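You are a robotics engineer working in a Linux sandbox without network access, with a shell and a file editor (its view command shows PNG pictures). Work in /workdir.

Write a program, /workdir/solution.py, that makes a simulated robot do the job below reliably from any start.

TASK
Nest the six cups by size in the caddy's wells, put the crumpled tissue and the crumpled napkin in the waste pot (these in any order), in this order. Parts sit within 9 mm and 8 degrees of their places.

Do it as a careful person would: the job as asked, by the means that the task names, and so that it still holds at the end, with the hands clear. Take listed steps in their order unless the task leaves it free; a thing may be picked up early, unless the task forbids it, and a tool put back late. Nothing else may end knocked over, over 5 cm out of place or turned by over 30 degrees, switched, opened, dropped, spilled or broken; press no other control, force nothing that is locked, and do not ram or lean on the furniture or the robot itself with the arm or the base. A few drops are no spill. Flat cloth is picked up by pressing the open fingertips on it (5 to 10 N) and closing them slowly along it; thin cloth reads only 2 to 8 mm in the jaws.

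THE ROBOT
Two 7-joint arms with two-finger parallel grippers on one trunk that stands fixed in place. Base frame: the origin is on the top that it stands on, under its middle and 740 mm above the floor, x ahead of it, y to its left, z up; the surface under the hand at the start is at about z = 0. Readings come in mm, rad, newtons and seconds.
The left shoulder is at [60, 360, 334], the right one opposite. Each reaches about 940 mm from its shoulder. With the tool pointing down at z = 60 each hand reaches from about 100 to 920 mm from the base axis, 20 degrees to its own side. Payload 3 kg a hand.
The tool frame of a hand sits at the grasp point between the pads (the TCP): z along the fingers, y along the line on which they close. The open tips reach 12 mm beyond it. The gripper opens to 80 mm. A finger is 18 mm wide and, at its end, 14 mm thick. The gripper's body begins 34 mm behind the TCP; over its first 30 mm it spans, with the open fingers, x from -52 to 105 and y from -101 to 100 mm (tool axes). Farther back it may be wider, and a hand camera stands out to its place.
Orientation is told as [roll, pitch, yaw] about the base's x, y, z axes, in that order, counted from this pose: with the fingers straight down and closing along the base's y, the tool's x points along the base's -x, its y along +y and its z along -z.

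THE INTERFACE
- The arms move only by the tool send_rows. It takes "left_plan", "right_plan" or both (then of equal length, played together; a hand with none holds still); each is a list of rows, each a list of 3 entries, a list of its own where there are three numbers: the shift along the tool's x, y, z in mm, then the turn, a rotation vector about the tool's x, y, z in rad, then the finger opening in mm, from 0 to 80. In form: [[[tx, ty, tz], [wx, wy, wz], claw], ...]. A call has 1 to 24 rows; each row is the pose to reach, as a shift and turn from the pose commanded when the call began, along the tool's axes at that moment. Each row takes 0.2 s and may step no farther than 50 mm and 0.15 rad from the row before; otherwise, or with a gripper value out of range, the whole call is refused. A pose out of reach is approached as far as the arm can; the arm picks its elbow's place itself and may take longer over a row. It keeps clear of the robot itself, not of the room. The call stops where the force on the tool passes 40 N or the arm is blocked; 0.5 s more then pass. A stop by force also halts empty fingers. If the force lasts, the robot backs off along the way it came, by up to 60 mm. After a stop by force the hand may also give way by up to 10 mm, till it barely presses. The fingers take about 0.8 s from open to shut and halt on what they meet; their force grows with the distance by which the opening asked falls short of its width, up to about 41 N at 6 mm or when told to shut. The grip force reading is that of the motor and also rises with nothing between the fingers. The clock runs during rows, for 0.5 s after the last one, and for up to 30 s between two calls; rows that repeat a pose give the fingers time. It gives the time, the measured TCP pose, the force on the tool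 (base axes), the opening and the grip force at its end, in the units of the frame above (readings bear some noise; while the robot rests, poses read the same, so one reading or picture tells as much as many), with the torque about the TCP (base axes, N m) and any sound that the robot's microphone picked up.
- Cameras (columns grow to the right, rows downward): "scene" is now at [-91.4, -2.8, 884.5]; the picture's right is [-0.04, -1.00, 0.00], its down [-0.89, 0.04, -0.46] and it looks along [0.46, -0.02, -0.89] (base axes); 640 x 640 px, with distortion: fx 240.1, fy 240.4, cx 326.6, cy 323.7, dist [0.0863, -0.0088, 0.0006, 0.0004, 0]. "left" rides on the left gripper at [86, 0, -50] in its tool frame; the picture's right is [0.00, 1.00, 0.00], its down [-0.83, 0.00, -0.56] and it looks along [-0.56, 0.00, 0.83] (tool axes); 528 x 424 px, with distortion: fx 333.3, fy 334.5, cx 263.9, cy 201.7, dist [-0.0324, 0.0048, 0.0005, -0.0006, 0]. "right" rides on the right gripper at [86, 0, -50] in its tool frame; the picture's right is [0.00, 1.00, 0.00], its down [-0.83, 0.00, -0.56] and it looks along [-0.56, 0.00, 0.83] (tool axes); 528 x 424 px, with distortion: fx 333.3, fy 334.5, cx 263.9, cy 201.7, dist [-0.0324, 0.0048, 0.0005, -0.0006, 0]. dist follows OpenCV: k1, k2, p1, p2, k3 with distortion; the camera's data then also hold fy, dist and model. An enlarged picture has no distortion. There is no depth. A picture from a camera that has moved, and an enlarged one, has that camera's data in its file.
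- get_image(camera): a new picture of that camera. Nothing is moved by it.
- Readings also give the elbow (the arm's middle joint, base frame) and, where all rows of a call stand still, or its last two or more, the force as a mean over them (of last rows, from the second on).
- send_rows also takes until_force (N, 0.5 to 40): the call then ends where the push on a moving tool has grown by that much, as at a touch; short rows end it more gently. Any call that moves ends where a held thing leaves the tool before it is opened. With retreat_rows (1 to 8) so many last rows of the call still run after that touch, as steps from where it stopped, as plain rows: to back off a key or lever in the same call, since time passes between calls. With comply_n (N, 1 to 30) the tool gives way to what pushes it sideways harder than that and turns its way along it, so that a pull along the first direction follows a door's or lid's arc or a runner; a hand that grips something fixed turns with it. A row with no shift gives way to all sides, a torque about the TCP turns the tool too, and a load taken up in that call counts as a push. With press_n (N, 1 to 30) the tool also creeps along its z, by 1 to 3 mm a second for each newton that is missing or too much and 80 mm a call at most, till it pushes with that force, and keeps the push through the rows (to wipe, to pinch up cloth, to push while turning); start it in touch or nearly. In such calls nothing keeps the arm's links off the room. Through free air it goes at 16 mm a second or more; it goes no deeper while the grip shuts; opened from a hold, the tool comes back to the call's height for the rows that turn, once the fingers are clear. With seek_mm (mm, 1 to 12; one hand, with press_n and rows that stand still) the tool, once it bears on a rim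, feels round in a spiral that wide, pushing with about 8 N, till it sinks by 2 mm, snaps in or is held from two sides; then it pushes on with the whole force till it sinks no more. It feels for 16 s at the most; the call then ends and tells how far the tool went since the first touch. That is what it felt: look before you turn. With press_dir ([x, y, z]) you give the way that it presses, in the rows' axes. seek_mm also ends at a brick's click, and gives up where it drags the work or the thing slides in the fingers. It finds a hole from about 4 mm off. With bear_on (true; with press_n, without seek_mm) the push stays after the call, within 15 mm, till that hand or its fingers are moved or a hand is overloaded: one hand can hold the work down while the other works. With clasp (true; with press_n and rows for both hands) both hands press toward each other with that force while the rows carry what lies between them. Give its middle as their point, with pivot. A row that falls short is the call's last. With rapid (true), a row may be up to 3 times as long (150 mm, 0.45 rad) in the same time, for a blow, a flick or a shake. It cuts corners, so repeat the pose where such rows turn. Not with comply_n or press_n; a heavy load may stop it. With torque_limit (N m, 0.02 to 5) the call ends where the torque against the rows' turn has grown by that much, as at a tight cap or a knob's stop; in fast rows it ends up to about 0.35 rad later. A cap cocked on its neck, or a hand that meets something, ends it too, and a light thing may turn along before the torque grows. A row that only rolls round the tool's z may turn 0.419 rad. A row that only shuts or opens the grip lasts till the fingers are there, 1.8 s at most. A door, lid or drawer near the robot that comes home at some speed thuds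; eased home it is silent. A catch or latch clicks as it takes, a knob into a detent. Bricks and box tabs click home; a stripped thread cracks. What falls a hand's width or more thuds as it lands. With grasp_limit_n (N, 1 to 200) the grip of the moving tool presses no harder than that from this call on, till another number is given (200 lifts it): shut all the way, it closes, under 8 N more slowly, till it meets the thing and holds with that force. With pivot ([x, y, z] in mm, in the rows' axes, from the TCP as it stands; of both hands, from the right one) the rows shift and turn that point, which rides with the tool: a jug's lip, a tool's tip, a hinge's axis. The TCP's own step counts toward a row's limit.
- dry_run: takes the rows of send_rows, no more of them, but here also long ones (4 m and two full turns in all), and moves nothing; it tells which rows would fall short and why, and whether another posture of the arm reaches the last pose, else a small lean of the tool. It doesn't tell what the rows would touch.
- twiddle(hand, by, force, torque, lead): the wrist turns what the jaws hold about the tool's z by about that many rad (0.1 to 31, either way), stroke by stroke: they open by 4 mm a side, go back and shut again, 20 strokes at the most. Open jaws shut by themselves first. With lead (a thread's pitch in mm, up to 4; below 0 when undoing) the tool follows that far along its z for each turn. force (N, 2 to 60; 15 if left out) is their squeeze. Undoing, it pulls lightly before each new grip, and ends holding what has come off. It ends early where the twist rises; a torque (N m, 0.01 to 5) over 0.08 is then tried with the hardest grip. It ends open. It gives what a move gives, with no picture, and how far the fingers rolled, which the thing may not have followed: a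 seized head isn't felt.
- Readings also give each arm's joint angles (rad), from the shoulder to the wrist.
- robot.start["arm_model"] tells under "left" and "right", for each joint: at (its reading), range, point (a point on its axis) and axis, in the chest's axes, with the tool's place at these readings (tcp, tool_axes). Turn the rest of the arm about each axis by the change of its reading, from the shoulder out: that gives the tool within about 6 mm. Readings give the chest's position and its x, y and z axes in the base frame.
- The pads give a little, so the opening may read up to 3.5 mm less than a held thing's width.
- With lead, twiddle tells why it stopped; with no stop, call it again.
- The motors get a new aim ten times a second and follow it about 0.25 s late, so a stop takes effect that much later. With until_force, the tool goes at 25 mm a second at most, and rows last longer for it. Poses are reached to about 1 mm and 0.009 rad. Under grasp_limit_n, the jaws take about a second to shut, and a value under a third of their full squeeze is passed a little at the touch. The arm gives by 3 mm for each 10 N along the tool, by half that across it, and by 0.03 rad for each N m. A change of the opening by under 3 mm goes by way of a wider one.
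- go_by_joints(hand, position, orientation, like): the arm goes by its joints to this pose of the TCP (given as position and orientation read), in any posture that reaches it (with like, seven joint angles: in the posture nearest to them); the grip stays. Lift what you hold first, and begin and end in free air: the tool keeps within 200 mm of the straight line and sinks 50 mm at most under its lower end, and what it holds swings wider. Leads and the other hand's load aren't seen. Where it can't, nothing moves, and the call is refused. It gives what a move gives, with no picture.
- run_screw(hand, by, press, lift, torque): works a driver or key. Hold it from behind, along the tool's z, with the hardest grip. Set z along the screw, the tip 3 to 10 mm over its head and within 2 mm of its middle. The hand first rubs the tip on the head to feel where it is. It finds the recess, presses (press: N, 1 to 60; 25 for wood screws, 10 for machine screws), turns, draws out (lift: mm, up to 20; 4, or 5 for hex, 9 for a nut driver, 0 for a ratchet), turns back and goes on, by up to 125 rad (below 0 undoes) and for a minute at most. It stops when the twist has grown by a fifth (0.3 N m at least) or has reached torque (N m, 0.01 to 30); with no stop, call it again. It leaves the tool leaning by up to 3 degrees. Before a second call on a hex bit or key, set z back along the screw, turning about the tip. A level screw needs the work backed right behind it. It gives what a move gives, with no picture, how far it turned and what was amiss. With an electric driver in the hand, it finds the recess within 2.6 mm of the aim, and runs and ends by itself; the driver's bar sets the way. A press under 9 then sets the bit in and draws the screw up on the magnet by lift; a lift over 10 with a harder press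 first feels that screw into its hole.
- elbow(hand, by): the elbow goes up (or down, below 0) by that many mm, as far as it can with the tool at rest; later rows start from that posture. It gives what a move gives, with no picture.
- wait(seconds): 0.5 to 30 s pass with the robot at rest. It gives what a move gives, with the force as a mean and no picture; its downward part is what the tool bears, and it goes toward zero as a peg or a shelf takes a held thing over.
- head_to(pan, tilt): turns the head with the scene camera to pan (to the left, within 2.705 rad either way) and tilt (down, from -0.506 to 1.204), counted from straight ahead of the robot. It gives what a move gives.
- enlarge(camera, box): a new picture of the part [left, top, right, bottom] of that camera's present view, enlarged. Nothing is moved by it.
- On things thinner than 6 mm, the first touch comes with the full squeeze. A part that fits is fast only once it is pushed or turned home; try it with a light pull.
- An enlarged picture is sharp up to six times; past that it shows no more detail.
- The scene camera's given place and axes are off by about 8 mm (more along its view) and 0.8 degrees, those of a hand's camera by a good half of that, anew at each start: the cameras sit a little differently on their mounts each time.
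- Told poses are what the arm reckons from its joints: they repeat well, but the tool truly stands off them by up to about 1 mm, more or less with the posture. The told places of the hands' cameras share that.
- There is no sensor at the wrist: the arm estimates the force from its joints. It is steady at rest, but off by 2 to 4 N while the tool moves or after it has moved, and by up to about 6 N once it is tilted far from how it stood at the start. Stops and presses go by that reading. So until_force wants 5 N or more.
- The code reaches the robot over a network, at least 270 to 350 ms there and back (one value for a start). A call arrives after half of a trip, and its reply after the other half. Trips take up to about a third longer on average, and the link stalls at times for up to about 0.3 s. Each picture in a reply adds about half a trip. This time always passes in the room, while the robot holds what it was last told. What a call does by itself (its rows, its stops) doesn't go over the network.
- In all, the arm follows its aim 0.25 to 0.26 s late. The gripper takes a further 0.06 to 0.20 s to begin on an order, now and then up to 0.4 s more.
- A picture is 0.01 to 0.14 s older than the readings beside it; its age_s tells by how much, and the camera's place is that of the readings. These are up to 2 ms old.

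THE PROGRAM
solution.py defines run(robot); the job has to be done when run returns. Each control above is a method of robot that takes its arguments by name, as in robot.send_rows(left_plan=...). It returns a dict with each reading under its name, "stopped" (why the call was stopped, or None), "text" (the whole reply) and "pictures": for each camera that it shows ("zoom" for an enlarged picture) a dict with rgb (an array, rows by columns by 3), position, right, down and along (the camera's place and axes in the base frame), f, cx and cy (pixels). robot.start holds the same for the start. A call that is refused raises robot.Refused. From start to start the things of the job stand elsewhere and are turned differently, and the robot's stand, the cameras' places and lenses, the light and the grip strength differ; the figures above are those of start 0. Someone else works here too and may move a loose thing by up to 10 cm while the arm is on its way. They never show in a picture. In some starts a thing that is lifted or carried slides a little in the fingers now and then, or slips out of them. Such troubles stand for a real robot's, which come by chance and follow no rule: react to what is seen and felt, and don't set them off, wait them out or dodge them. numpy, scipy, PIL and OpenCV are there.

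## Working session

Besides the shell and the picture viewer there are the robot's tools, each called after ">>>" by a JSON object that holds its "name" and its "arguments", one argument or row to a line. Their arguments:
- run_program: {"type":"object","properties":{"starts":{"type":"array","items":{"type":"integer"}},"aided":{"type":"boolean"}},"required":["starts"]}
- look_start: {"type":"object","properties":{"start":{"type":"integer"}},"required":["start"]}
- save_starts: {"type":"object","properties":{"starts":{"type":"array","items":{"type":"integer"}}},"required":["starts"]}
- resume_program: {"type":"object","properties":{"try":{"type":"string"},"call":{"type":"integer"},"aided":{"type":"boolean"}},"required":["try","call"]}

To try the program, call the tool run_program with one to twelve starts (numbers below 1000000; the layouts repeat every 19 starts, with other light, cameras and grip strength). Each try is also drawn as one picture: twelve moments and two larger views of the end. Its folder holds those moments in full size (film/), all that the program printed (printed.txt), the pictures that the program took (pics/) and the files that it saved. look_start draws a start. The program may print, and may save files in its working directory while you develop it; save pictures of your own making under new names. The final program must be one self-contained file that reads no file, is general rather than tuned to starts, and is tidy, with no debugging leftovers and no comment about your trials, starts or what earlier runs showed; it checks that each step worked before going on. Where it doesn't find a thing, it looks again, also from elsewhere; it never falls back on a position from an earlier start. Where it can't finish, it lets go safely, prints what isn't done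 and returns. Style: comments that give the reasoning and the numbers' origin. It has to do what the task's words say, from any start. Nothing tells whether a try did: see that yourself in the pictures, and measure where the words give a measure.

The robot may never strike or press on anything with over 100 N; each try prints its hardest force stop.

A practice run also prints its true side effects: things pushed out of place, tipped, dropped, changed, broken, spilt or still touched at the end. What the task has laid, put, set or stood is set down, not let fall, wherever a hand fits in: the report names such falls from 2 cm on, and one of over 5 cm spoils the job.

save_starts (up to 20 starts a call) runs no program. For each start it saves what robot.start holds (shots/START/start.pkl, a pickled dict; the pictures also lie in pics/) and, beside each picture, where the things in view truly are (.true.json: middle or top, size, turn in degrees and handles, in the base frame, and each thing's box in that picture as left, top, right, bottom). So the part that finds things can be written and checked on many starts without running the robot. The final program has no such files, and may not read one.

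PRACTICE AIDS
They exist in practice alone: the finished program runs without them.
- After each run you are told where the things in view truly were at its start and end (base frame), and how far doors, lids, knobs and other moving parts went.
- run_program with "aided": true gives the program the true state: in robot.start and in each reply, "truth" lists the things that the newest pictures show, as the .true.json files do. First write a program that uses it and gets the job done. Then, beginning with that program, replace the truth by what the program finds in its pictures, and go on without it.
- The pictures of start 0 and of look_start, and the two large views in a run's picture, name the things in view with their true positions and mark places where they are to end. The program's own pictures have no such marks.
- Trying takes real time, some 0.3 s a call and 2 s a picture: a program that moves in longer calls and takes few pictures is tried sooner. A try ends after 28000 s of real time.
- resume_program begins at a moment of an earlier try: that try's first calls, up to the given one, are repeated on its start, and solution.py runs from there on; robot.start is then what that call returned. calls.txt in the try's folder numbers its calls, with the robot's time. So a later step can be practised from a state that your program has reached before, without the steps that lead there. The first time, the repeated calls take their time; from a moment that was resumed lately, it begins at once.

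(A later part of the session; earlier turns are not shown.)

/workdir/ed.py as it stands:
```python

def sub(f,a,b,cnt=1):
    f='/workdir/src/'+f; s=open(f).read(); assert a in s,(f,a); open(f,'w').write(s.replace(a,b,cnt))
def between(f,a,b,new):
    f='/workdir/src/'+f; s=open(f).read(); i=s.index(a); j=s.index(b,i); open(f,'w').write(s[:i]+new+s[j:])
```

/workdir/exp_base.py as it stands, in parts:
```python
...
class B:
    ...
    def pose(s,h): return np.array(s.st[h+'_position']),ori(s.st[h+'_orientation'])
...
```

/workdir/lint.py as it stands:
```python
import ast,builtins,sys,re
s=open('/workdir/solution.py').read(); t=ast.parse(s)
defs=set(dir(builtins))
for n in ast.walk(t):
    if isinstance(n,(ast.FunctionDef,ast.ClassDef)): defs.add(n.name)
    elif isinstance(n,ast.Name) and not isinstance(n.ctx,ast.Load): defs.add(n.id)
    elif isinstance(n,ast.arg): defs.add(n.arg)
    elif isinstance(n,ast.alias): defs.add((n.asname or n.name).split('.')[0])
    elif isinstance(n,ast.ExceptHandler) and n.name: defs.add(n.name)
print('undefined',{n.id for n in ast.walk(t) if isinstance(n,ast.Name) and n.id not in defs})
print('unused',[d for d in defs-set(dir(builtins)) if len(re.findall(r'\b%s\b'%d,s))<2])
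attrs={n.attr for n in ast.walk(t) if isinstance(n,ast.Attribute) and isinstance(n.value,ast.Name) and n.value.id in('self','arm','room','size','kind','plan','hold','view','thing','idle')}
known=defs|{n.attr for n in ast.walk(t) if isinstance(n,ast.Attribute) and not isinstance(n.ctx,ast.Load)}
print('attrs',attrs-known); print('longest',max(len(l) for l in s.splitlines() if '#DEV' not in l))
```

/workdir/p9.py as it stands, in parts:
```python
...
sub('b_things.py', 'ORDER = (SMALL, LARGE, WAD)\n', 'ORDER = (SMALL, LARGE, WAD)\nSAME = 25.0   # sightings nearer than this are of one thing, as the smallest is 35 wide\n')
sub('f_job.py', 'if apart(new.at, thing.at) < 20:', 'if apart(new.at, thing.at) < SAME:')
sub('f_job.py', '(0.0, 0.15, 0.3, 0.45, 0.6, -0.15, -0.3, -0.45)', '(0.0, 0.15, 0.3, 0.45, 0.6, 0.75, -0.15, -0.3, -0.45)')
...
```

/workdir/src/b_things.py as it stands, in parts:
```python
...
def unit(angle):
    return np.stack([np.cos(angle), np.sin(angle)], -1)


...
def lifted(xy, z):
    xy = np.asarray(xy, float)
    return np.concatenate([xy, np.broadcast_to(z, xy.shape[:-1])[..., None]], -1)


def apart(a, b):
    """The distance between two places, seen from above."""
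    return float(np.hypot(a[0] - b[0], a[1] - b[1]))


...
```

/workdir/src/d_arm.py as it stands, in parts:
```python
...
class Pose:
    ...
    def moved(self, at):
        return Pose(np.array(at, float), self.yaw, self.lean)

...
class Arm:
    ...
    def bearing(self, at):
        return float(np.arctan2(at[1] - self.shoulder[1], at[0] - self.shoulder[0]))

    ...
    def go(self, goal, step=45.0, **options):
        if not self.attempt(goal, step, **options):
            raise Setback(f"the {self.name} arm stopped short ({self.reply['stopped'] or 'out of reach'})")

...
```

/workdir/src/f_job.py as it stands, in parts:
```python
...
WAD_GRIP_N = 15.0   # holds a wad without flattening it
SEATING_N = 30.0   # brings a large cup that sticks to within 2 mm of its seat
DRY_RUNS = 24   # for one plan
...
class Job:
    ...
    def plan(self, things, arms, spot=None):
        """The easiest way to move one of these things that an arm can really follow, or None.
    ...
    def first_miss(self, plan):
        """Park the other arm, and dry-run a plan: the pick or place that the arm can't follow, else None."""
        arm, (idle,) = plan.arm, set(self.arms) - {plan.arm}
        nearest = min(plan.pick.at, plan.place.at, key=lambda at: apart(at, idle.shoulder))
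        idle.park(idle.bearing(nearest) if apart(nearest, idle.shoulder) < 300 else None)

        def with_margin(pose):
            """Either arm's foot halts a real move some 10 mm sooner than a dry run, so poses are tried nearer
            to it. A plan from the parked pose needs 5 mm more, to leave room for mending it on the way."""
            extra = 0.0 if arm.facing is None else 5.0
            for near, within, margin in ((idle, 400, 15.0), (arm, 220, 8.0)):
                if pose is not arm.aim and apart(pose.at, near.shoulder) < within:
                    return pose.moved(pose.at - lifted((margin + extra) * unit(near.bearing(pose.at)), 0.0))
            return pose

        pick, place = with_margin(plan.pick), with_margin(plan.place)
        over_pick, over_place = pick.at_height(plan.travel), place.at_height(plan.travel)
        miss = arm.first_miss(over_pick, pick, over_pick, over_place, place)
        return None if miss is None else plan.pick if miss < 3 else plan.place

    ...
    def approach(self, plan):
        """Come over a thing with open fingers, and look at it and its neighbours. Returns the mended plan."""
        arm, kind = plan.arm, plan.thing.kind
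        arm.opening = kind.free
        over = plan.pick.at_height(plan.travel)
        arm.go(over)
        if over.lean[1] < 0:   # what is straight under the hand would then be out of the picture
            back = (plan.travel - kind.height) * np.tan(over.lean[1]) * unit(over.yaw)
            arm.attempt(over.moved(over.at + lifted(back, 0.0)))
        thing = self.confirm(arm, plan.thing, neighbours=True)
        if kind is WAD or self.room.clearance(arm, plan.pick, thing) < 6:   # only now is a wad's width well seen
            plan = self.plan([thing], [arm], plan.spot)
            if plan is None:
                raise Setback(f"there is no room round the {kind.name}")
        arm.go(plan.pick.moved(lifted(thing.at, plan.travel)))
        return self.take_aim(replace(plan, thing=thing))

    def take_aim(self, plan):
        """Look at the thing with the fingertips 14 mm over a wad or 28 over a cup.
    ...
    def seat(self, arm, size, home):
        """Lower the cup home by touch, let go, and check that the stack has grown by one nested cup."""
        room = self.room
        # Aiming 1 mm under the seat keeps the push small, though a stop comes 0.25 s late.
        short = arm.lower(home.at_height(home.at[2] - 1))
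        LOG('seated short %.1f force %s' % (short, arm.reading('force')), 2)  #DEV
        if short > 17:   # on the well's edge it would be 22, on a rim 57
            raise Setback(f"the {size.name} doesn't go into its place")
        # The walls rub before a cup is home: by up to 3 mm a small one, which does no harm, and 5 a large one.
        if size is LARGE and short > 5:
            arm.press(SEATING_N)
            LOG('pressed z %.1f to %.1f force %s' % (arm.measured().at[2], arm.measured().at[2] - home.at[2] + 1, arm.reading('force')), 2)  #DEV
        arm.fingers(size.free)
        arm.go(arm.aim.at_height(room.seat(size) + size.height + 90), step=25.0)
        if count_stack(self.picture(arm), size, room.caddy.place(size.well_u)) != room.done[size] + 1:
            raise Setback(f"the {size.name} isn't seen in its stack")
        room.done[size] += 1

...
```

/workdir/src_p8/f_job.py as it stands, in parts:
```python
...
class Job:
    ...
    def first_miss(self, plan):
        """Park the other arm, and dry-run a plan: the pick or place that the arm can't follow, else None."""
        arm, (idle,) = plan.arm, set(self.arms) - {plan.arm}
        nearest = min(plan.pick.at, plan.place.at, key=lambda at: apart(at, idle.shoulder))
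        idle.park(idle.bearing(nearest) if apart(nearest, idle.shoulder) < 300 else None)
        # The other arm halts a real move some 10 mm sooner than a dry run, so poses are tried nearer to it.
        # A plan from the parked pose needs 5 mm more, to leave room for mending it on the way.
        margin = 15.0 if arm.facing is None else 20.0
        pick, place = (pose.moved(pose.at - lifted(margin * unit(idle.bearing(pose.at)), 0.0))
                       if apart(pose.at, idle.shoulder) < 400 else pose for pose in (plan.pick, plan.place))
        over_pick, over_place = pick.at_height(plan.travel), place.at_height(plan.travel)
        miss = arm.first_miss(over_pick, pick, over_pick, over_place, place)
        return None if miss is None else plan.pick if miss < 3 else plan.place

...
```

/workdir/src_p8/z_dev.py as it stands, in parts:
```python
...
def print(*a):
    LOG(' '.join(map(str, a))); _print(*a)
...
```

```bash
cd /workdir && python3 - <<'EOF'
from ed import *
between('f_job.py','''
        def with_margin(pose):''','        over_pick, over_place =','''        # The other arm halts a real move some 10 mm sooner than a dry run, so poses are tried nearer to it.
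        # A plan from the parked pose needs 5 mm more, to leave room for mending it on the way.
        margin = 15.0 if arm.facing is None else 20.0
        pick, place = (pose.moved(pose.at - lifted(margin * unit(idle.bearing(pose.at)), 0.0))
                       if apart(pose.at, idle.shoulder) < 400 else pose for pose in (plan.pick, plan.place))
''')
sub('f_job.py','''        arm.go(plan.pick.moved(lifted(thing.at, plan.travel)))
        return self.take_aim(replace(plan, thing=thing))
''','''        arm.go(plan.pick.moved(lifted(thing.at, plan.travel)))
        return self.take_aim(replace(plan, thing=thing))
''')
sub('f_job.py','''        # The walls rub before a cup is home: by up to 3 mm a small one, which does no harm, and 5 a large one.
''','''        # The walls bind before a cup is home: by up to 3 mm a small one, which does no harm, and 5 a large one.
''')
sub('f_job.py','SEATING_N = 30.0   # brings a large cup that sticks to within 2 mm of its seat','SEATING_N = 30.0   # the most that press_n allows; it brings a large cup that binds about 1 mm deeper')
sub('f_job.py','if short > 17:   # on the well\'s edge it would be 22, on a rim 57','if short > 17:   # on a well\'s edge it would be 22 or more, on a rim 57')
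EOF
python3 build.py; python3 lint.py; sed -n 221,236p src/f_job.py; python3 -c "print([(s,s%19) for s in range(304,316)])"
```

```text
1520 lines
undefined set()
unused ['__getattr__']
attrs set()
longest 257
    def first_miss(self, plan):
        """Park the other arm, and dry-run a plan: the pick or place that the arm can't follow, else None."""
        arm, (idle,) = plan.arm, set(self.arms) - {plan.arm}
        nearest = min(plan.pick.at, plan.place.at, key=lambda at: apart(at, idle.shoulder))
        idle.park(idle.bearing(nearest) if apart(nearest, idle.shoulder) < 300 else None)
        # The other arm halts a real move some 10 mm sooner than a dry run, so poses are tried nearer to it.
        # A plan from the parked pose needs 5 mm more, to leave room for mending it on the way.
        margin = 15.0 if arm.facing is None else 20.0
        pick, place = (pose.moved(pose.at - lifted(margin * unit(idle.bearing(pose.at)), 0.0))
                       if apart(pose.at, idle.shoulder) < 400 else pose for pose in (plan.pick, plan.place))
        over_pick, over_place = pick.at_height(plan.travel), place.at_height(plan.travel)
        miss = arm.first_miss(over_pick, pick, over_pick, over_place, place)
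        return None if miss is None else plan.pick if miss < 3 else plan.place

    def choose(self, options, spot):
        """Try the best pairs of pick and place in dry runs. A pose that is refused or has failed also counts
[(304, 0), (305, 1), (306, 2), (307, 3), (308, 4), (309, 5), (310, 6), (311, 7), (312, 8), (313, 9), (314, 10), (315, 11)]
```

>>> {"name": "run_program", "arguments": {
  "starts": [304,305,306,307,308,310,313,315,322,354,309,319]
}}

```text
start 304: the program ran to its end; ended at 542 s after 292 calls; force stops 0; side effects: none; picture: runs/059_start304/film.png
truly, at the start (base frame, mm): cup caddy middle [268.0, 17.0, 35.0], turned -105.0 degrees; small used cup middle [232.0, -232.0, 34.0], turned 120.0 degrees; small used cup middle [483.0, 203.0, 34.0], turned -9.0 degrees; small used cup middle [417.0, -82.0, 34.0], turned -69.0 degrees; large used cup middle [273.0, 249.0, 78.0], turned 168.0 degrees; large used cup middle [445.0, 329.0, 78.0], turned 38.0 degrees; large used cup middle [427.0, -258.0, 78.0], turned -11.0 degrees; crumpled tissue middle [282.0, -323.0, 14.0], turned 74.0 degrees; waste pot top [247.0, -61.0, 14.0], turned -105.0 degrees; crumpled napkin middle [263.0, 416.0, 12.0], turned -51.0 degrees
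truly, at the end (base frame, mm): cup caddy middle [268.0, 17.0, 35.0], turned -105.0 degrees; small used cup middle [266.0, 18.0, 69.0], turned 119.0 degrees; small used cup middle [266.0, 18.0, 57.0], turned -68.0 degrees; small used cup middle [266.0, 18.0, 48.0], turned -68.0 degrees; large used cup middle [287.0, 93.0, 125.0], turned 168.0 degrees; large used cup middle [287.0, 93.0, 108.0], turned 37.0 degrees; large used cup middle [287.0, 93.0, 92.0], turned -12.0 degrees; crumpled tissue middle [248.0, -56.0, 28.0], turned 37.0 degrees; waste pot top [247.0, -61.0, 14.0], turned -105.0 degrees; crumpled napkin middle [224.0, -41.0, 30.0], turned -149.0 degrees
The job is done.

start 305: the program ran to its end; ended at 615 s after 350 calls; force stops 0; side effects: none; picture: runs/059_start305/film.png
truly, at the start (base frame, mm): cup caddy middle [325.0, -100.0, 35.0], turned -90.0 degrees; small used cup middle [167.0, -220.0, 34.0], turned 20.0 degrees; small used cup middle [591.0, -97.0, 34.0], turned 71.0 degrees; small used cup middle [444.0, -240.0, 34.0], turned -76.0 degrees; large used cup middle [163.0, 124.0, 78.0], turned -160.0 degrees; large used cup middle [533.0, 105.0, 78.0], turned 142.0 degrees; large used cup middle [340.0, -310.0, 78.0], turned -84.0 degrees; crumpled tissue middle [310.0, -413.0, 14.0], turned 25.0 degrees; waste pot top [325.0, -181.0, 14.0], turned -90.0 degrees; crumpled napkin middle [298.0, 326.0, 12.0], turned 133.0 degrees
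truly, at the end (base frame, mm): cup caddy middle [325.0, -100.0, 35.0], turned -90.0 degrees; small used cup middle [325.0, -100.0, 69.0], turned -83.0 degrees; small used cup middle [325.0, -100.0, 48.0], turned 68.0 degrees; small used cup middle [325.0, -100.0, 57.0], turned -76.0 degrees; large used cup middle [326.0, -22.0, 121.0], turned 155.0 degrees; large used cup middle [326.0, -22.0, 92.0], turned 141.0 degrees; large used cup middle [326.0, -22.0, 105.0], turned -39.0 degrees; crumpled tissue middle [319.0, -164.0, 30.0], turned 84.0 degrees; waste pot top [325.0, -181.0, 14.0], turned -90.0 degrees; crumpled napkin middle [326.0, -198.0, 26.0], turned 35.0 degrees
The job is done.

start 306: the program ran to its end; ended at 641 s after 340 calls; force stops 0; side effects: none; picture: runs/059_start306/film.png
truly, at the start (base frame, mm): cup caddy middle [314.0, -122.0, 35.0], turned -94.0 degrees; small used cup middle [191.0, -242.0, 34.0], turned -31.0 degrees; small used cup middle [532.0, -53.0, 34.0], turned 80.0 degrees; small used cup middle [442.0, -85.0, 34.0], turned -173.0 degrees; large used cup middle [208.0, 155.0, 78.0], turned 44.0 degrees; large used cup middle [475.0, 122.0, 78.0], turned 106.0 degrees; large used cup middle [488.0, -292.0, 78.0], turned 83.0 degrees; crumpled tissue middle [352.0, -359.0, 14.0], turned -58.0 degrees; waste pot top [308.0, -203.0, 14.0], turned -94.0 degrees; crumpled napkin middle [387.0, 287.0, 12.0], turned -100.0 degrees
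truly, at the end (base frame, mm): cup caddy middle [314.0, -122.0, 35.0], turned -94.0 degrees; small used cup middle [314.0, -124.0, 68.0], turned -108.0 degrees; small used cup middle [314.0, -124.0, 57.0], turned 86.0 degrees; small used cup middle [314.0, -124.0, 48.0], turned -166.0 degrees; large used cup middle [319.0, -43.0, 120.0], turned 14.0 degrees; large used cup middle [319.0, -43.0, 106.0], turned 106.0 degrees; large used cup middle [319.0, -43.0, 92.0], turned 86.0 degrees; crumpled tissue middle [305.0, -179.0, 35.0], turned 57.0 degrees; waste pot top [307.0, -203.0, 14.0], turned -94.0 degrees; crumpled napkin middle [306.0, -209.0, 26.0], turned -91.0 degrees
The job is done.

start 307: the program ran to its end; ended at 588 s after 309 calls; force stops 0; side effects: none; picture: runs/059_start307/film.png
truly, at the start (base frame, mm): cup caddy middle [278.0, -61.0, 35.0], turned -103.0 degrees; small used cup middle [356.0, -318.0, 34.0], turned 103.0 degrees; small used cup middle [419.0, -112.0, 34.0], turned 69.0 degrees; small used cup middle [525.0, -75.0, 34.0], turned -83.0 degrees; large used cup middle [130.0, 159.0, 78.0], turned -41.0 degrees; large used cup middle [473.0, 105.0, 78.0], turned -110.0 degrees; large used cup middle [502.0, -288.0, 78.0], turned -4.0 degrees; crumpled tissue middle [263.0, -433.0, 14.0], turned 112.0 degrees; waste pot top [260.0, -140.0, 14.0], turned -103.0 degrees; crumpled napkin middle [401.0, 309.0, 12.0], turned 35.0 degrees
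truly, at the end (base frame, mm): cup caddy middle [278.0, -61.0, 35.0], turned -103.0 degrees; small used cup middle [278.0, -62.0, 67.0], turned 119.0 degrees; small used cup middle [278.0, -62.0, 48.0], turned 81.0 degrees; small used cup middle [278.0, -62.0, 57.0], turned -81.0 degrees; large used cup middle [295.0, 17.0, 118.0], turned -56.0 degrees; large used cup middle [295.0, 17.0, 105.0], turned -109.0 degrees; large used cup middle [295.0, 17.0, 92.0], turned -2.0 degrees; crumpled tissue middle [266.0, -120.0, 33.0], turned -147.0 degrees; waste pot top [259.0, -140.0, 14.0], turned -103.0 degrees; crumpled napkin middle [255.0, -151.0, 26.0], turned -96.0 degrees
Setback: the large cup is no longer where it was.
The job is done.

start 308: the program ran to its end; ended at 576 s after 316 calls; force stops 0; side effects: none; picture: runs/059_start308/film.png
truly, at the start (base frame, mm): cup caddy middle [312.0, -26.0, 35.0], turned -114.0 degrees; small used cup middle [111.0, -125.0, 34.0], turned 1.0 degrees; small used cup middle [557.0, -3.0, 34.0], turned -108.0 degrees; small used cup middle [513.0, -134.0, 34.0], turned 75.0 degrees; large used cup middle [132.0, 98.0, 78.0], turned 74.0 degrees; large used cup middle [501.0, 182.0, 78.0], turned -177.0 degrees; large used cup middle [394.0, -298.0, 78.0], turned -29.0 degrees; crumpled tissue middle [256.0, -205.0, 14.0], turned -140.0 degrees; waste pot top [279.0, -100.0, 14.0], turned -114.0 degrees; crumpled napkin middle [233.0, 301.0, 12.0], turned -124.0 degrees
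truly, at the end (base frame, mm): cup caddy middle [313.0, -26.0, 35.0], turned -114.0 degrees; small used cup middle [313.0, -25.0, 66.0], turned 0.0 degrees; small used cup middle [313.0, -25.0, 57.0], turned -108.0 degrees; small used cup middle [313.0, -25.0, 48.0], turned 72.0 degrees; large used cup middle [346.0, 46.0, 105.0], turned 78.0 degrees; large used cup middle [346.0, 46.0, 92.0], turned -175.0 degrees; large used cup middle [346.0, 46.0, 119.0], turned -30.0 degrees; crumpled tissue middle [290.0, -82.0, 30.0], turned -36.0 degrees; waste pot top [279.0, -100.0, 14.0], turned -114.0 degrees; crumpled napkin middle [273.0, -113.0, 26.0], turned 101.0 degrees
Setback: the small cup is no longer where it was.
The job is done.

start 310: the program ran to its end; ended at 547 s after 289 calls; force stops 0; side effects: none; picture: runs/059_start310/film.png
truly, at the start (base frame, mm): cup caddy middle [321.0, -12.0, 35.0], turned 64.0 degrees; small used cup middle [122.0, -90.0, 34.0], turned 176.0 degrees; small used cup middle [513.0, 49.0, 34.0], turned -127.0 degrees; small used cup middle [486.0, -134.0, 34.0], turned 34.0 degrees; large used cup middle [106.0, 141.0, 78.0], turned -134.0 degrees; large used cup middle [577.0, 172.0, 78.0], turned 170.0 degrees; large used cup middle [332.0, -246.0, 78.0], turned 146.0 degrees; waste pot top [357.0, 60.0, 14.0], turned 64.0 degrees; crumpled napkin middle [314.0, 345.0, 12.0], turned -117.0 degrees
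truly, at the end (base frame, mm): cup caddy middle [321.0, -12.0, 35.0], turned 64.0 degrees; small used cup middle [320.0, -14.0, 68.0], turned 100.0 degrees; small used cup middle [320.0, -14.0, 59.0], turned -116.0 degrees; small used cup middle [320.0, -14.0, 48.0], turned 42.0 degrees; large used cup middle [287.0, -83.0, 119.0], turned -163.0 degrees; large used cup middle [287.0, -83.0, 92.0], turned 165.0 degrees; large used cup middle [287.0, -83.0, 107.0], turned 143.0 degrees; crumpled tissue middle [352.0, 41.0, 47.0], turned 54.0 degrees; waste pot top [357.0, 60.0, 14.0], turned 64.0 degrees; crumpled napkin middle [354.0, 61.0, 26.0], turned 91.0 degrees
The job is done.

start 313: the program ran to its end; ended at 546 s after 291 calls; force stops 0; side effects: none; picture: runs/059_start313/film.png
truly, at the start (base frame, mm): cup caddy middle [227.0, -39.0, 35.0], turned -94.0 degrees; small used cup middle [246.0, -251.0, 34.0], turned 82.0 degrees; small used cup middle [599.0, 18.0, 34.0], turned -10.0 degrees; small used cup middle [395.0, -7.0, 34.0], turned -177.0 degrees; large used cup middle [331.0, 190.0, 78.0], turned 168.0 degrees; large used cup middle [516.0, 264.0, 78.0], turned 152.0 degrees; large used cup middle [417.0, -206.0, 78.0], turned -99.0 degrees; crumpled tissue middle [378.0, -348.0, 14.0], turned 72.0 degrees; waste pot top [222.0, -120.0, 14.0], turned -94.0 degrees; crumpled napkin middle [366.0, 321.0, 12.0], turned 118.0 degrees
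truly, at the end (base frame, mm): cup caddy middle [228.0, -39.0, 35.0], turned -94.0 degrees; small used cup middle [229.0, -39.0, 68.0], turned 86.0 degrees; small used cup middle [229.0, -39.0, 57.0], turned -16.0 degrees; small used cup middle [229.0, -39.0, 48.0], turned -178.0 degrees; large used cup middle [233.0, 41.0, 105.0], turned 174.0 degrees; large used cup middle [233.0, 41.0, 121.0], turned 153.0 degrees; large used cup middle [233.0, 41.0, 92.0], turned -96.0 degrees; crumpled tissue middle [217.0, -101.0, 30.0], turned 84.0 degrees; waste pot top [222.0, -120.0, 14.0], turned -94.0 degrees; crumpled napkin middle [224.0, -136.0, 26.0], turned 27.0 degrees
The job is done.

start 315: the program ran to its end; ended at 541 s after 289 calls; force stops 0; side effects: none; picture: runs/059_start315/film.png
truly, at the start (base frame, mm): cup caddy middle [293.0, 50.0, 35.0], turned -93.0 degrees; small used cup middle [151.0, -154.0, 34.0], turned 28.0 degrees; small used cup middle [477.0, 50.0, 34.0], turned 132.0 degrees; small used cup middle [495.0, -171.0, 34.0], turned 106.0 degrees; large used cup middle [355.0, 306.0, 78.0], turned -111.0 degrees; large used cup middle [579.0, 200.0, 78.0], turned -122.0 degrees; large used cup middle [384.0, -171.0, 78.0], turned 95.0 degrees; crumpled tissue middle [435.0, -353.0, 14.0], turned 149.0 degrees; waste pot top [289.0, -31.0, 14.0], turned -93.0 degrees; crumpled napkin middle [344.0, 429.0, 12.0], turned -90.0 degrees
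truly, at the end (base frame, mm): cup caddy middle [293.0, 50.0, 35.0], turned -93.0 degrees; small used cup middle [291.0, 50.0, 59.0], turned -41.0 degrees; small used cup middle [291.0, 50.0, 48.0], turned 124.0 degrees; small used cup middle [291.0, 50.0, 69.0], turned 100.0 degrees; large used cup middle [296.0, 129.0, 118.0], turned 159.0 degrees; large used cup middle [296.0, 129.0, 105.0], turned -115.0 degrees; large used cup middle [296.0, 129.0, 92.0], turned 101.0 degrees; crumpled tissue middle [293.0, -42.0, 28.0], turned 94.0 degrees; waste pot top [288.0, -31.0, 14.0], turned -93.0 degrees; crumpled napkin middle [286.0, -10.0, 30.0], turned 168.0 degrees
The job is done.

start 322: the program ran to its end; ended at 542 s after 298 calls; force stops 0; side effects: none; picture: runs/059_start322/film.png
truly, at the start (base frame, mm): cup caddy middle [338.0, -95.0, 35.0], turned -92.0 degrees; small used cup middle [212.0, -207.0, 34.0], turned 157.0 degrees; small used cup middle [475.0, -57.0, 34.0], turned 112.0 degrees; small used cup middle [496.0, -241.0, 34.0], turned 142.0 degrees; large used cup middle [317.0, 146.0, 78.0], turned -74.0 degrees; large used cup middle [631.0, -39.0, 78.0], turned 22.0 degrees; large used cup middle [481.0, -393.0, 78.0], turned -49.0 degrees; crumpled tissue middle [316.0, -350.0, 14.0], turned 171.0 degrees; waste pot top [336.0, -176.0, 14.0], turned -92.0 degrees; crumpled napkin middle [276.0, 315.0, 12.0], turned 140.0 degrees
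truly, at the end (base frame, mm): cup caddy middle [338.0, -95.0, 35.0], turned -92.0 degrees; small used cup middle [338.0, -94.0, 71.0], turned 165.0 degrees; small used cup middle [338.0, -94.0, 48.0], turned 110.0 degrees; small used cup middle [338.0, -94.0, 60.0], turned 139.0 degrees; large used cup middle [340.0, -16.0, 106.0], turned -81.0 degrees; large used cup middle [340.0, -16.0, 118.0], turned 9.0 degrees; large used cup middle [340.0, -16.0, 92.0], turned -65.0 degrees; crumpled tissue middle [348.0, -157.0, 29.0], turned -67.0 degrees; waste pot top [336.0, -176.0, 14.0], turned -92.0 degrees; crumpled napkin middle [337.0, -194.0, 26.0], turned 66.0 degrees
Setback: the small cup is no longer where it was.
The job is done.

start 354: the program ran to its end; ended at 640 s after 386 calls; force stops 0; side effects: none; picture: runs/059_start354/film.png
truly, at the start (base frame, mm): cup caddy middle [260.0, -37.0, 35.0], turned 42.0 degrees; small used cup middle [182.0, -237.0, 34.0], turned 68.0 degrees; small used cup middle [600.0, 14.0, 34.0], turned 149.0 degrees; small used cup middle [478.0, 11.0, 34.0], turned -113.0 degrees; large used cup middle [195.0, 250.0, 78.0], turned 151.0 degrees; large used cup middle [346.0, 178.0, 78.0], turned -163.0 degrees; large used cup middle [363.0, -316.0, 78.0], turned 149.0 degrees; crumpled tissue middle [232.0, -329.0, 14.0], turned -153.0 degrees; waste pot top [319.0, 17.0, 14.0], turned 42.0 degrees; crumpled napkin middle [426.0, 335.0, 12.0], turned -103.0 degrees
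truly, at the end (base frame, mm): cup caddy middle [260.0, -37.0, 35.0], turned 42.0 degrees; small used cup middle [260.0, -36.0, 71.0], turned 68.0 degrees; small used cup middle [260.0, -36.0, 60.0], turned 148.0 degrees; small used cup middle [260.0, -36.0, 48.0], turned -114.0 degrees; large used cup middle [202.0, -90.0, 121.0], turned -177.0 degrees; large used cup middle [202.0, -90.0, 92.0], turned 138.0 degrees; large used cup middle [202.0, -90.0, 105.0], turned -167.0 degrees; crumpled tissue middle [302.0, 3.0, 35.0], turned -88.0 degrees; waste pot top [319.0, 17.0, 14.0], turned 42.0 degrees; crumpled napkin middle [328.0, 24.0, 26.0], turned -134.0 degrees
The job is done.

start 309: the program ran to its end; ended at 675 s after 363 calls; force stops 0; side effects: none; picture: runs/059_start309/film.png
truly, at the start (base frame, mm): cup caddy middle [186.0, -82.0, 35.0], turned -176.0 degrees; small used cup middle [110.0, -220.0, 34.0], turned 123.0 degrees; small used cup middle [388.0, -30.0, 34.0], turned -132.0 degrees; small used cup middle [459.0, -134.0, 34.0], turned 111.0 degrees; large used cup middle [294.0, 131.0, 78.0], turned -64.0 degrees; large used cup middle [484.0, 158.0, 78.0], turned 151.0 degrees; large used cup middle [354.0, -257.0, 78.0], turned 164.0 degrees; crumpled tissue middle [210.0, -266.0, 14.0], turned 164.0 degrees; waste pot top [105.0, -87.0, 14.0], turned -176.0 degrees; crumpled napkin middle [215.0, 268.0, 12.0], turned 54.0 degrees
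truly, at the end (base frame, mm): cup caddy middle [186.0, -83.0, 35.0], turned -176.0 degrees; small used cup middle [187.0, -82.0, 67.0], turned -26.0 degrees; small used cup middle [187.0, -82.0, 48.0], turned -133.0 degrees; small used cup middle [187.0, -82.0, 58.0], turned 118.0 degrees; large used cup middle [265.0, -77.0, 120.0], turned -66.0 degrees; large used cup middle [265.0, -77.0, 92.0], turned 146.0 degrees; large used cup middle [265.0, -77.0, 105.0], turned 163.0 degrees; crumpled tissue middle [116.0, -87.0, 51.0], turned 4.0 degrees; waste pot top [105.0, -88.0, 14.0], turned -176.0 degrees; crumpled napkin middle [109.0, -84.0, 26.0], turned 125.0 degrees
The job is done.

start 319: the program ran to its end; ended at 708 s after 374 calls; force stops 0; side effects: none; picture: runs/059_start319/film.png
truly, at the start (base frame, mm): cup caddy middle [201.0, 43.0, 35.0], turned 22.0 degrees; small used cup middle [189.0, -162.0, 34.0], turned -175.0 degrees; small used cup middle [531.0, 61.0, 34.0], turned 26.0 degrees; small used cup middle [425.0, -2.0, 34.0], turned -105.0 degrees; large used cup middle [292.0, 288.0, 78.0], turned -108.0 degrees; large used cup middle [511.0, 219.0, 78.0], turned -83.0 degrees; large used cup middle [465.0, -253.0, 78.0], turned 67.0 degrees; crumpled tissue middle [193.0, -263.0, 14.0], turned 140.0 degrees; waste pot top [276.0, 73.0, 14.0], turned 22.0 degrees; crumpled napkin middle [322.0, 447.0, 12.0], turned -49.0 degrees
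truly, at the end (base frame, mm): cup caddy middle [201.0, 43.0, 35.0], turned 22.0 degrees; small used cup middle [201.0, 44.0, 69.0], turned 139.0 degrees; small used cup middle [201.0, 44.0, 57.0], turned 23.0 degrees; small used cup middle [201.0, 44.0, 48.0], turned -103.0 degrees; large used cup middle [127.0, 14.0, 118.0], turned -77.0 degrees; large used cup middle [127.0, 14.0, 92.0], turned -114.0 degrees; large used cup middle [127.0, 14.0, 105.0], turned 67.0 degrees; crumpled tissue middle [276.0, 76.0, 51.0], turned 119.0 degrees; waste pot top [276.0, 73.0, 14.0], turned 22.0 degrees; crumpled napkin middle [278.0, 73.0, 26.0], turned 166.0 degrees
Setback: the large cup doesn't go into its place.
Setback: the large cup doesn't go into its place.
The job is done.
```

```bash
cd /workdir; grep -v "score\|contrast\|dry \|ring again\|stack off\|recount\|survey" runs/059_start319/log.txt | awk '/plan .*large/{f=1} f' | head -64 | cut -c1-165; grep -h "plan .*large\|seated" runs/0{36,46,53}_start{205,110,224}/log.txt 2>/dev/null | cut -c1-150 | head -40
```

```text
 235.7 #128 plan right large cup at [ 465. -252.] cost 1.5 pick yaw 0.79 lean 0.30 room 139 place yaw 0.79 lean [0.  0.3] z 165 room 86 refusals 0 spot None
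 242.9 #130 seen large cup [ 464.6 -251.5] err None
 247.1 #133 seen large cup [ 464.8 -251.6] err None
 257.1 #137 spread gap 53.9 bias -1.5
 259.3 #139 hold slid -1.0 gap 54.2
 266.1 #142 hold slid -3.5 gap 54.5
 266.1 #142 mouth (([127.9,  14.3]), ([-0.2,  0.1]), (0.0), (0.52))
 268.9 #144 hold slid 3.0 gap 54.5
 268.9 #144 mouth (([127.7,  14.5]), ([-0.2,  0.2]), (0.5), (0.37))
 272.1 #146 short right goal [127.9  14.3 165.4] now [127.8  14.3 200.1]: stopped in row 2 (right hand): the force on the tool changed by as much as was asked; the c
 272.1 #146 seated short 34.7 force [ 1.  -1.1  3.3]
 272.1 #146 move setback: the large cup doesn't go into its place
 274.3 #148 plan right large cup at [ 465. -252.] cost 4.7 pick yaw 0.79 lean 0.30 room 253 place yaw 0.79 lean [0.  0.3] z 151 room 101 refusals 0 spot [440.   0.]
 283.6 #152 short right goal [440.   0. 150.] now [4.405e+02 1.000e-01 1.533e+02]: stopped in row 4 (right hand): the force on the tool changed by as much as was ask
 285.1 #153 Setback: the large cup doesn't go into its place.
 315.7 #171 plan left large cup at [512. 220.] cost 1.6 pick yaw 0.00 lean 0.30 room 84 place yaw -0.52 lean [0.  0.3] z 165 room 86 refusals 0 spot None
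 322.9 #173 seen large cup [511.8 220. ] err None
 327.0 #176 seen large cup [512.5 219.9] err None
 336.9 #180 spread gap 54.2 bias 2.0
 339.1 #182 hold slid 0.0 gap 54.2
 345.9 #185 hold slid 2.0 gap 54.2
 345.9 #185 mouth (([128.4,  14.1]), ([0.2, 0. ]), (0.0), (0.51))
 348.8 #187 hold slid 0.5 gap 54.2
 348.8 #187 mouth (([129.6,  14. ]), ([ 1.1, -0.1]), (0.75), (0.39))
 353.1 #189 seated short 1.4 force [ 3.  -1.3  1. ]
 366.7 #198 plan right large cup at [437.  -3.] cost 1.6 pick yaw 0.79 lean 0.30 room 123 place yaw 0.79 lean [0.  0.3] z 178 room 30 refusals 0 spot None
 375.6 #200 seen large cup [436.4  -2.6] err None
 380.0 #203 seen large cup [436.2  -2.3] err None
 389.9 #207 spread gap 52.5 bias -0.5
 392.1 #209 hold slid -3.0 gap 54.2
 398.2 #212 hold slid -0.5 gap 54.5
 398.2 #212 mouth (([126.9,  15.1]), ([-1.2,  1. ]), (0.0), (0.4))
 399.8 #214 hold slid -1.0 gap 54.5
 399.8 #214 mouth (([127.2,  14.4]), ([ 0.2, -0.8]), (0.25), (0.44))
 408.5 #216 short right goal [126.9  15.1 175.2] now [127.3  15.1 180.2]: stopped in row 10 (right hand): the force on the tool changed by as much as was asked; the 
 408.5 #216 seated short 5.0 force [-1.2  0.3  0.9]
 426.9 #226 plan right large cup at [293. 289.] cost 2.7 pick yaw -0.26 lean 0.30 room 114 place yaw 0.79 lean [0.  0.3] z 191 room 30 refusals 0 spot None
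 433.0 #228 seen large cup [291.8 288.4] err None
 437.5 #231 seen large cup [292.3 288.5] err None
 447.5 #235 spread gap 51.3 bias -1.0
 449.7 #237 hold slid -4.0 gap 53.4
 456.1 #240 hold slid -6.5 gap 54.2
 456.1 #240 mouth (([126.6,  14.8]), ([-1.6,  0.6]), (0.75), (0.33))
 458.3 #242 hold slid 1.5 gap 54.2
 458.3 #242 mouth (([126.4,  13.6]), ([-0.1, -1.1]), (0.5), (0.42))
 464.9 #244 short right goal [126.6  14.8 180.2] now [126.3  14.8 238.7]: stopped in row 7 (right hand): the force on the tool changed by as much as was asked; the c
 464.9 #244 seated short 58.5 force [-0.4 -0.4 -0.6]
 464.9 #244 move setback: the large cup doesn't go into its place
 468.9 #247 plan right large cup at [292. 289.] cost 4.7 pick yaw 0.79 lean 0.31 room 198 place yaw 0.79 lean [0.  0.3] z 151 room 124 refusals 0 spot [440.   0.]
 478.5 #251 short right goal [440.   0. 150.] now [4.398e+02 4.000e-01 1.534e+02]: stopped in row 4 (right hand): the force on the tool changed by as much as was ask
 480.2 #252 Setback: the large cup doesn't go into its place.
 509.4 #269 plan left large cup at [436.  -3.] cost 1.7 pick yaw 0.00 lean 0.30 room 149 place yaw -0.52 lean [0.  0.3] z 191 room 30 refusals 0 spot None
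 517.8 #271 seen large cup [436.3  -3. ] err None
 522.3 #274 seen large cup [437.3  -2.3] err None
 532.3 #278 spread gap 53.6 bias 5.0
 534.4 #280 hold slid 0.5 gap 53.9
 540.8 #283 hold slid 1.0 gap 54.2
 540.8 #283 mouth (([127.8,  13.5]), ([-0.4, -0.6]), (0.5), (0.46))
 542.4 #285 hold slid 0.0 gap 54.2
 542.4 #285 mouth (([127.4,  13.5]), ([-0.4,  0. ]), (0.5), (0.46))
 551.4 #287 short left goal [127.8  13.5 191.5] now [128.3  13.6 192.9]: stopped in row 10 (left hand): the force on the tool changed by as much as was asked; the co
 551.4 #287 seated short 1.4 force [-0.2 -0.4  0.8]
 564.5 #296 plan left paper wad at [324. 448.] cost 9.4 pick yaw 0.79 lean 0.45 room 33 place yaw -2.76 lean [-0.  -0.1] z 48 room 10 refusals 0 spot None
 572.0 #298 seen paper wad [322.5 448. ] err None
 131.7 #63 seated short 0.7 force [-0.1  2.9  0.7]
 183.1 #90 seated short 7.2 force [-2.9  2.7  1.1]
 234.1 #118 seated short 6.6 force [-0.8  1.5  2.2]
 249.0 #128 plan right large cup at [ 466. -252.] cost 1.5 pick yaw 0.79 lean 0.30 room 138 place yaw 0.79 lean [0.  0.3] z 165 room 86 refusals 0 spo
 286.6 #146 seated short 34.0 force [-0.8  2.3  0.3]
 288.8 #148 plan right large cup at [ 466. -251.] cost 0.9 pick yaw 0.79 lean 0.30 room 254 place yaw 0.79 lean [0.  0.3] z 151 room 137 refusals 0 sp
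 330.4 #171 plan left large cup at [512. 220.] cost 1.6 pick yaw -1.31 lean 0.30 room 93 place yaw -0.79 lean [0.  0.3] z 165 room 86 refusals 0 spot 
 371.2 #189 seated short 2.8 force [ 0.6 -0.2  1.9]
 384.4 #198 plan right large cup at [ 461. -254.] cost 1.8 pick yaw 0.79 lean 0.30 room 142 place yaw 0.79 lean [0.  0.3] z 178 room 30 refusals 0 spo
 426.6 #216 seated short 0.8 force [0.1 0.8 3.6]
 444.6 #226 plan right large cup at [293. 289.] cost 3.0 pick yaw -0.26 lean 0.30 room 114 place yaw 0.79 lean [0.  0.3] z 191 room 30 refusals 0 spot
 484.1 #244 seated short 10.1 force [1.9 2.1 0.5]
 129.9 #64 seated short 1.1 force [-0.7 -0.8  2.5]
 182.4 #91 seated short 6.3 force [-0.8  0.3  0.3]
 232.3 #119 seated short 6.5 force [-0.8  0.8  1. ]
 247.0 #129 plan right large cup at [ 465. -252.] cost 1.5 pick yaw 0.79 lean 0.30 room 138 place yaw 0.79 lean [0.  0.3] z 165 room 86 refusals 0 spo
 284.7 #147 seated short 1.2 force [-0.9  0.1  1.7]
 297.1 #156 plan left large cup at [510. 219.] cost 1.6 pick yaw -1.31 lean 0.30 room 94 place yaw -0.79 lean [0.  0.3] z 178 room 30 refusals 0 spot 
 339.6 #174 seated short 1.1 force [-2.2  0.3  1.4]
 357.9 #184 plan right large cup at [293. 288.] cost 2.7 pick yaw -0.26 lean 0.30 room 114 place yaw 0.79 lean [0.  0.3] z 191 room 30 refusals 0 spot
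 396.2 #202 seated short 10.0 force [1.4 0.4 1. ]
 150.7 #70 seated short 1.0 force [ 2.5 -0.2  2.1]
 206.9 #97 seated short 4.6 force [-0.2 -0.8 -0.3]
 265.6 #125 seated short 5.9 force [-0.5 -1.4  1.2]
 280.4 #135 plan left large cup at [510. 219.] cost 0.5 pick yaw -2.36 lean 0.00 room 83 place yaw -2.36 lean [0. 0.] z 165 room 98 refusals 0 spot No
 324.8 #154 seated short 1.4 force [ 0.4 -0.9 -0.2]
 336.7 #162 plan right large cup at [ 465. -252.] cost 0.7 pick yaw 0.52 lean 0.15 room 146 place yaw 0.52 lean [0.   0.15] z 178 room 36 refusals 0 s
 379.8 #180 seated short 5.3 force [0.9 0.5 0.6]
 401.4 #191 plan right large cup at [292. 288.] cost 1.7 pick yaw -0.26 lean 0.15 room 155 place yaw 0.52 lean [0.   0.15] z 191 room 36 refusals 0 sp
 442.1 #209 seated short 7.5 force [0.4 0.2 1.3]
```

```bash
cd /workdir; ls; wc -l src/*.py; cat build.py
```

```text
build.py
dev.py
ds.py
e1.py
e2.py
e3.py
e4.py
e5.py
e6.py
e7.py
e8.py
e9.py
ed.py
exp_base.py
geo.py
lg.sh
lint.py
log.txt
m.png
m2.png
mont.py
obs.pkl
off.py
p1.py
p2.py
p3.py
p4.py
p5.py
p6.py
p7.py
p8.py
p9.py
pics
runs
shots
show.py
solution.py
src
src_029
src_p6
src_p8
start0
t1.py
t10.py
t11.py
t12.py
t13.py
t14.py
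t15.py
t16.py
t17.py
t18.py
t19.py
t2.py
t20.py
t21.py
t22.py
t23.py
t24.py
t25.py
t26.py
t27.py
t28.py
t29.py
t3.py
t30.py
t31.pkl
t31.py
t32.py
t33.py
t34.py
t35.py
t36.py
t37.pkl
t37.py
t38.py
t39.py
t4.py
t40.py
t41.py
t42.py
t5.py
t6.py
t7.py
t8.py
t9.py
vis.py
x1.py
x10.py
x11.py
x12.py
x13.py
x14.py
x2.py
x3.py
x4.py
x5.py
x6.py
x7.py
x7b.py
x8.py
x8b.py
x9.py
x_plan.py
xb.sh
   25 src/a_head.py
  111 src/b_things.py
  345 src/c_view.py
  265 src/d_arm.py
  147 src/e_room.py
  567 src/f_job.py
    1 src/lay.py
   60 src/z_dev.py
 1521 total
import sys,re
parts=['a_head','b_things','c_view','d_arm','e_room','f_job']
s=''.join(open(f'/workdir/src/{p}.py').read() for p in parts)
if 'final' in sys.argv:
    s=''.join(l for l in s.splitlines(True) if not l.rstrip().endswith('#DEV'))
    s=re.sub(r'Refused as why:\n(?!.*why)','Refused:\n',s)
else: s+=open('/workdir/src/z_dev.py').read()
open('/workdir/solution.py','w').write(s); compile(s,'solution.py','exec'); print(len(s.splitlines()),'lines')
```

```bash
cd /workdir; cat src/a_head.py src/b_things.py
```

```text
"""Nest the six cups by size in the caddy's wells, then put the two paper wads in its waste pot.

Each thing is handled in one round: survey the table with the head camera, choose an arm and hand
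poses that are clear and in reach, look again with the hand camera from close by, pick, carry, set
down by touch, and check the result in a picture.

A large cup (93 mm) is wider than the jaws (80 mm), and a finger outside a cup would land on the
rim of the cup below it. So cups are held from inside, on the backs of the spread fingers.
The small cups go first, because the large stack would leave the hand no room over the small well.

Lengths are in mm and angles in rad, in the base frame unless noted.
"""
import math
import re
from contextlib import suppress
from dataclasses import dataclass, replace
from functools import cached_property
from itertools import chain, islice, product

import cv2
import numpy as np
from scipy.ndimage import binary_fill_holes, gaussian_filter1d
from scipy.optimize import least_squares
from scipy.spatial.transform import Rotation


# ---------------------------------------------------------------------------------------------
# The things. Their sizes are measured in pictures; their places are found anew each time.
# ---------------------------------------------------------------------------------------------


@dataclass(frozen=True)
class Kind:
    name: str
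    count: int
    height: float   # of a cup: to the middle of its rim's 3 mm bead
    radius: float   # of a cup: that of the bead's middle
    free: float   # finger gap for coming and going, with 8 mm or more to spare all round


@dataclass(frozen=True)
class CupSize(Kind):
    depth: float   # TCP under the rim when taking hold
    foot: float   # radius of the bottom
    pitch: float   # from rim to rim in a nested stack
    touch: float   # finger gap at which the fingers' backs meet the wall
    well_u: float   # its well's place along the caddy
    well_radius: float
    well_height: float


# In a cup, 6 mm more depth would bring the fingers' slanted part onto the rim.
SMALL = CupSize("small cup", 3, 67.0, 28.85, free=4.0, depth=1.0, foot=21.0, pitch=9.0, touch=23.0,
                well_u=0.0, well_radius=27.7, well_height=36.4)
LARGE = CupSize("large cup", 3, 154.0, 44.55, free=24.0, depth=3.0, foot=28.5, pitch=13.0, touch=55.0,
                well_u=-79.0, well_radius=35.85, well_height=48.4)
WAD = Kind("paper wad", 2, 26.0, 20.0, free=62.0)   # the tissue and the napkin are handled alike
ORDER = (SMALL, LARGE, WAD)
SAME = 25.0   # sightings nearer than this are of one thing, as the smallest is 35 wide

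# The caddy's frame: u along the board toward the pot, v across, the origin in the board's middle.
BOARD, BOARD_TOP = (125.0, 56.0), 14.0   # half length and half width; the floor of wells and pot
POT, POT_U, POT_TOP, POT_WALL = (40.0, 49.5), 81.0, 69.0, 4.5   # outer half sizes
TABLE = (np.array([40.0, -580.0]), np.array([760.0, 580.0]))   # the part that the arms can serve
MIDDLE = np.array([450.0, 0.0])   # both arms reach it with ease
UP = np.array([0.0, 0.0, 1.0])


class Setback(Exception):
    """A step didn't work out. The table is then surveyed again and the round begins anew."""


def wrap(angle):
    return (angle + np.pi) % (2 * np.pi) - np.pi


def turn_z(angle):
    c, s = np.cos(angle), np.sin(angle)
    return np.array([[c, -s, 0], [s, c, 0], [0, 0, 1.0]])


def unit(angle):
    return np.stack([np.cos(angle), np.sin(angle)], -1)


def around(count):
    return unit(np.arange(count) * 2 * np.pi / count)


def lifted(xy, z):
    xy = np.asarray(xy, float)
    return np.concatenate([xy, np.broadcast_to(z, xy.shape[:-1])[..., None]], -1)


def apart(a, b):
    """The distance between two places, seen from above."""
    return float(np.hypot(a[0] - b[0], a[1] - b[1]))


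def box_distance(local, half):
    """The distance to a box about the origin, below 0 inside it."""
    over = abs(local) - half
    return np.linalg.norm(np.maximum(over, 0), axis=-1) + np.minimum(over.max(-1), 0)


def cone(foot, foot_radius, rim, rim_radius):
    """Points round both ends of an upright cup."""
    flat = lifted(around(24), 0.0)
    return np.concatenate([foot + foot_radius * flat, rim + rim_radius * flat])


@dataclass(eq=False)
class Thing:
    kind: Kind
    at: np.ndarray
    outline: np.ndarray = None   # of a wad, seen from above

    def width(self, heading):
        return float(np.ptp(self.outline @ unit(heading)))


@dataclass
class Caddy:
    at: np.ndarray
    yaw: float

    def place(self, u, v=0.0):
        return self.at + u * unit(self.yaw) + v * unit(self.yaw + np.pi / 2)

    def local(self, xy):
        return (xy - self.at) @ turn_z(self.yaw)[:2, :2]

    def corners(self, u, half, *heights):
        return np.array([[*self.place(u + a * half[0], b * half[1]), z]
                         for a in (-1, 1) for b in (-1, 1) for z in heights])
```

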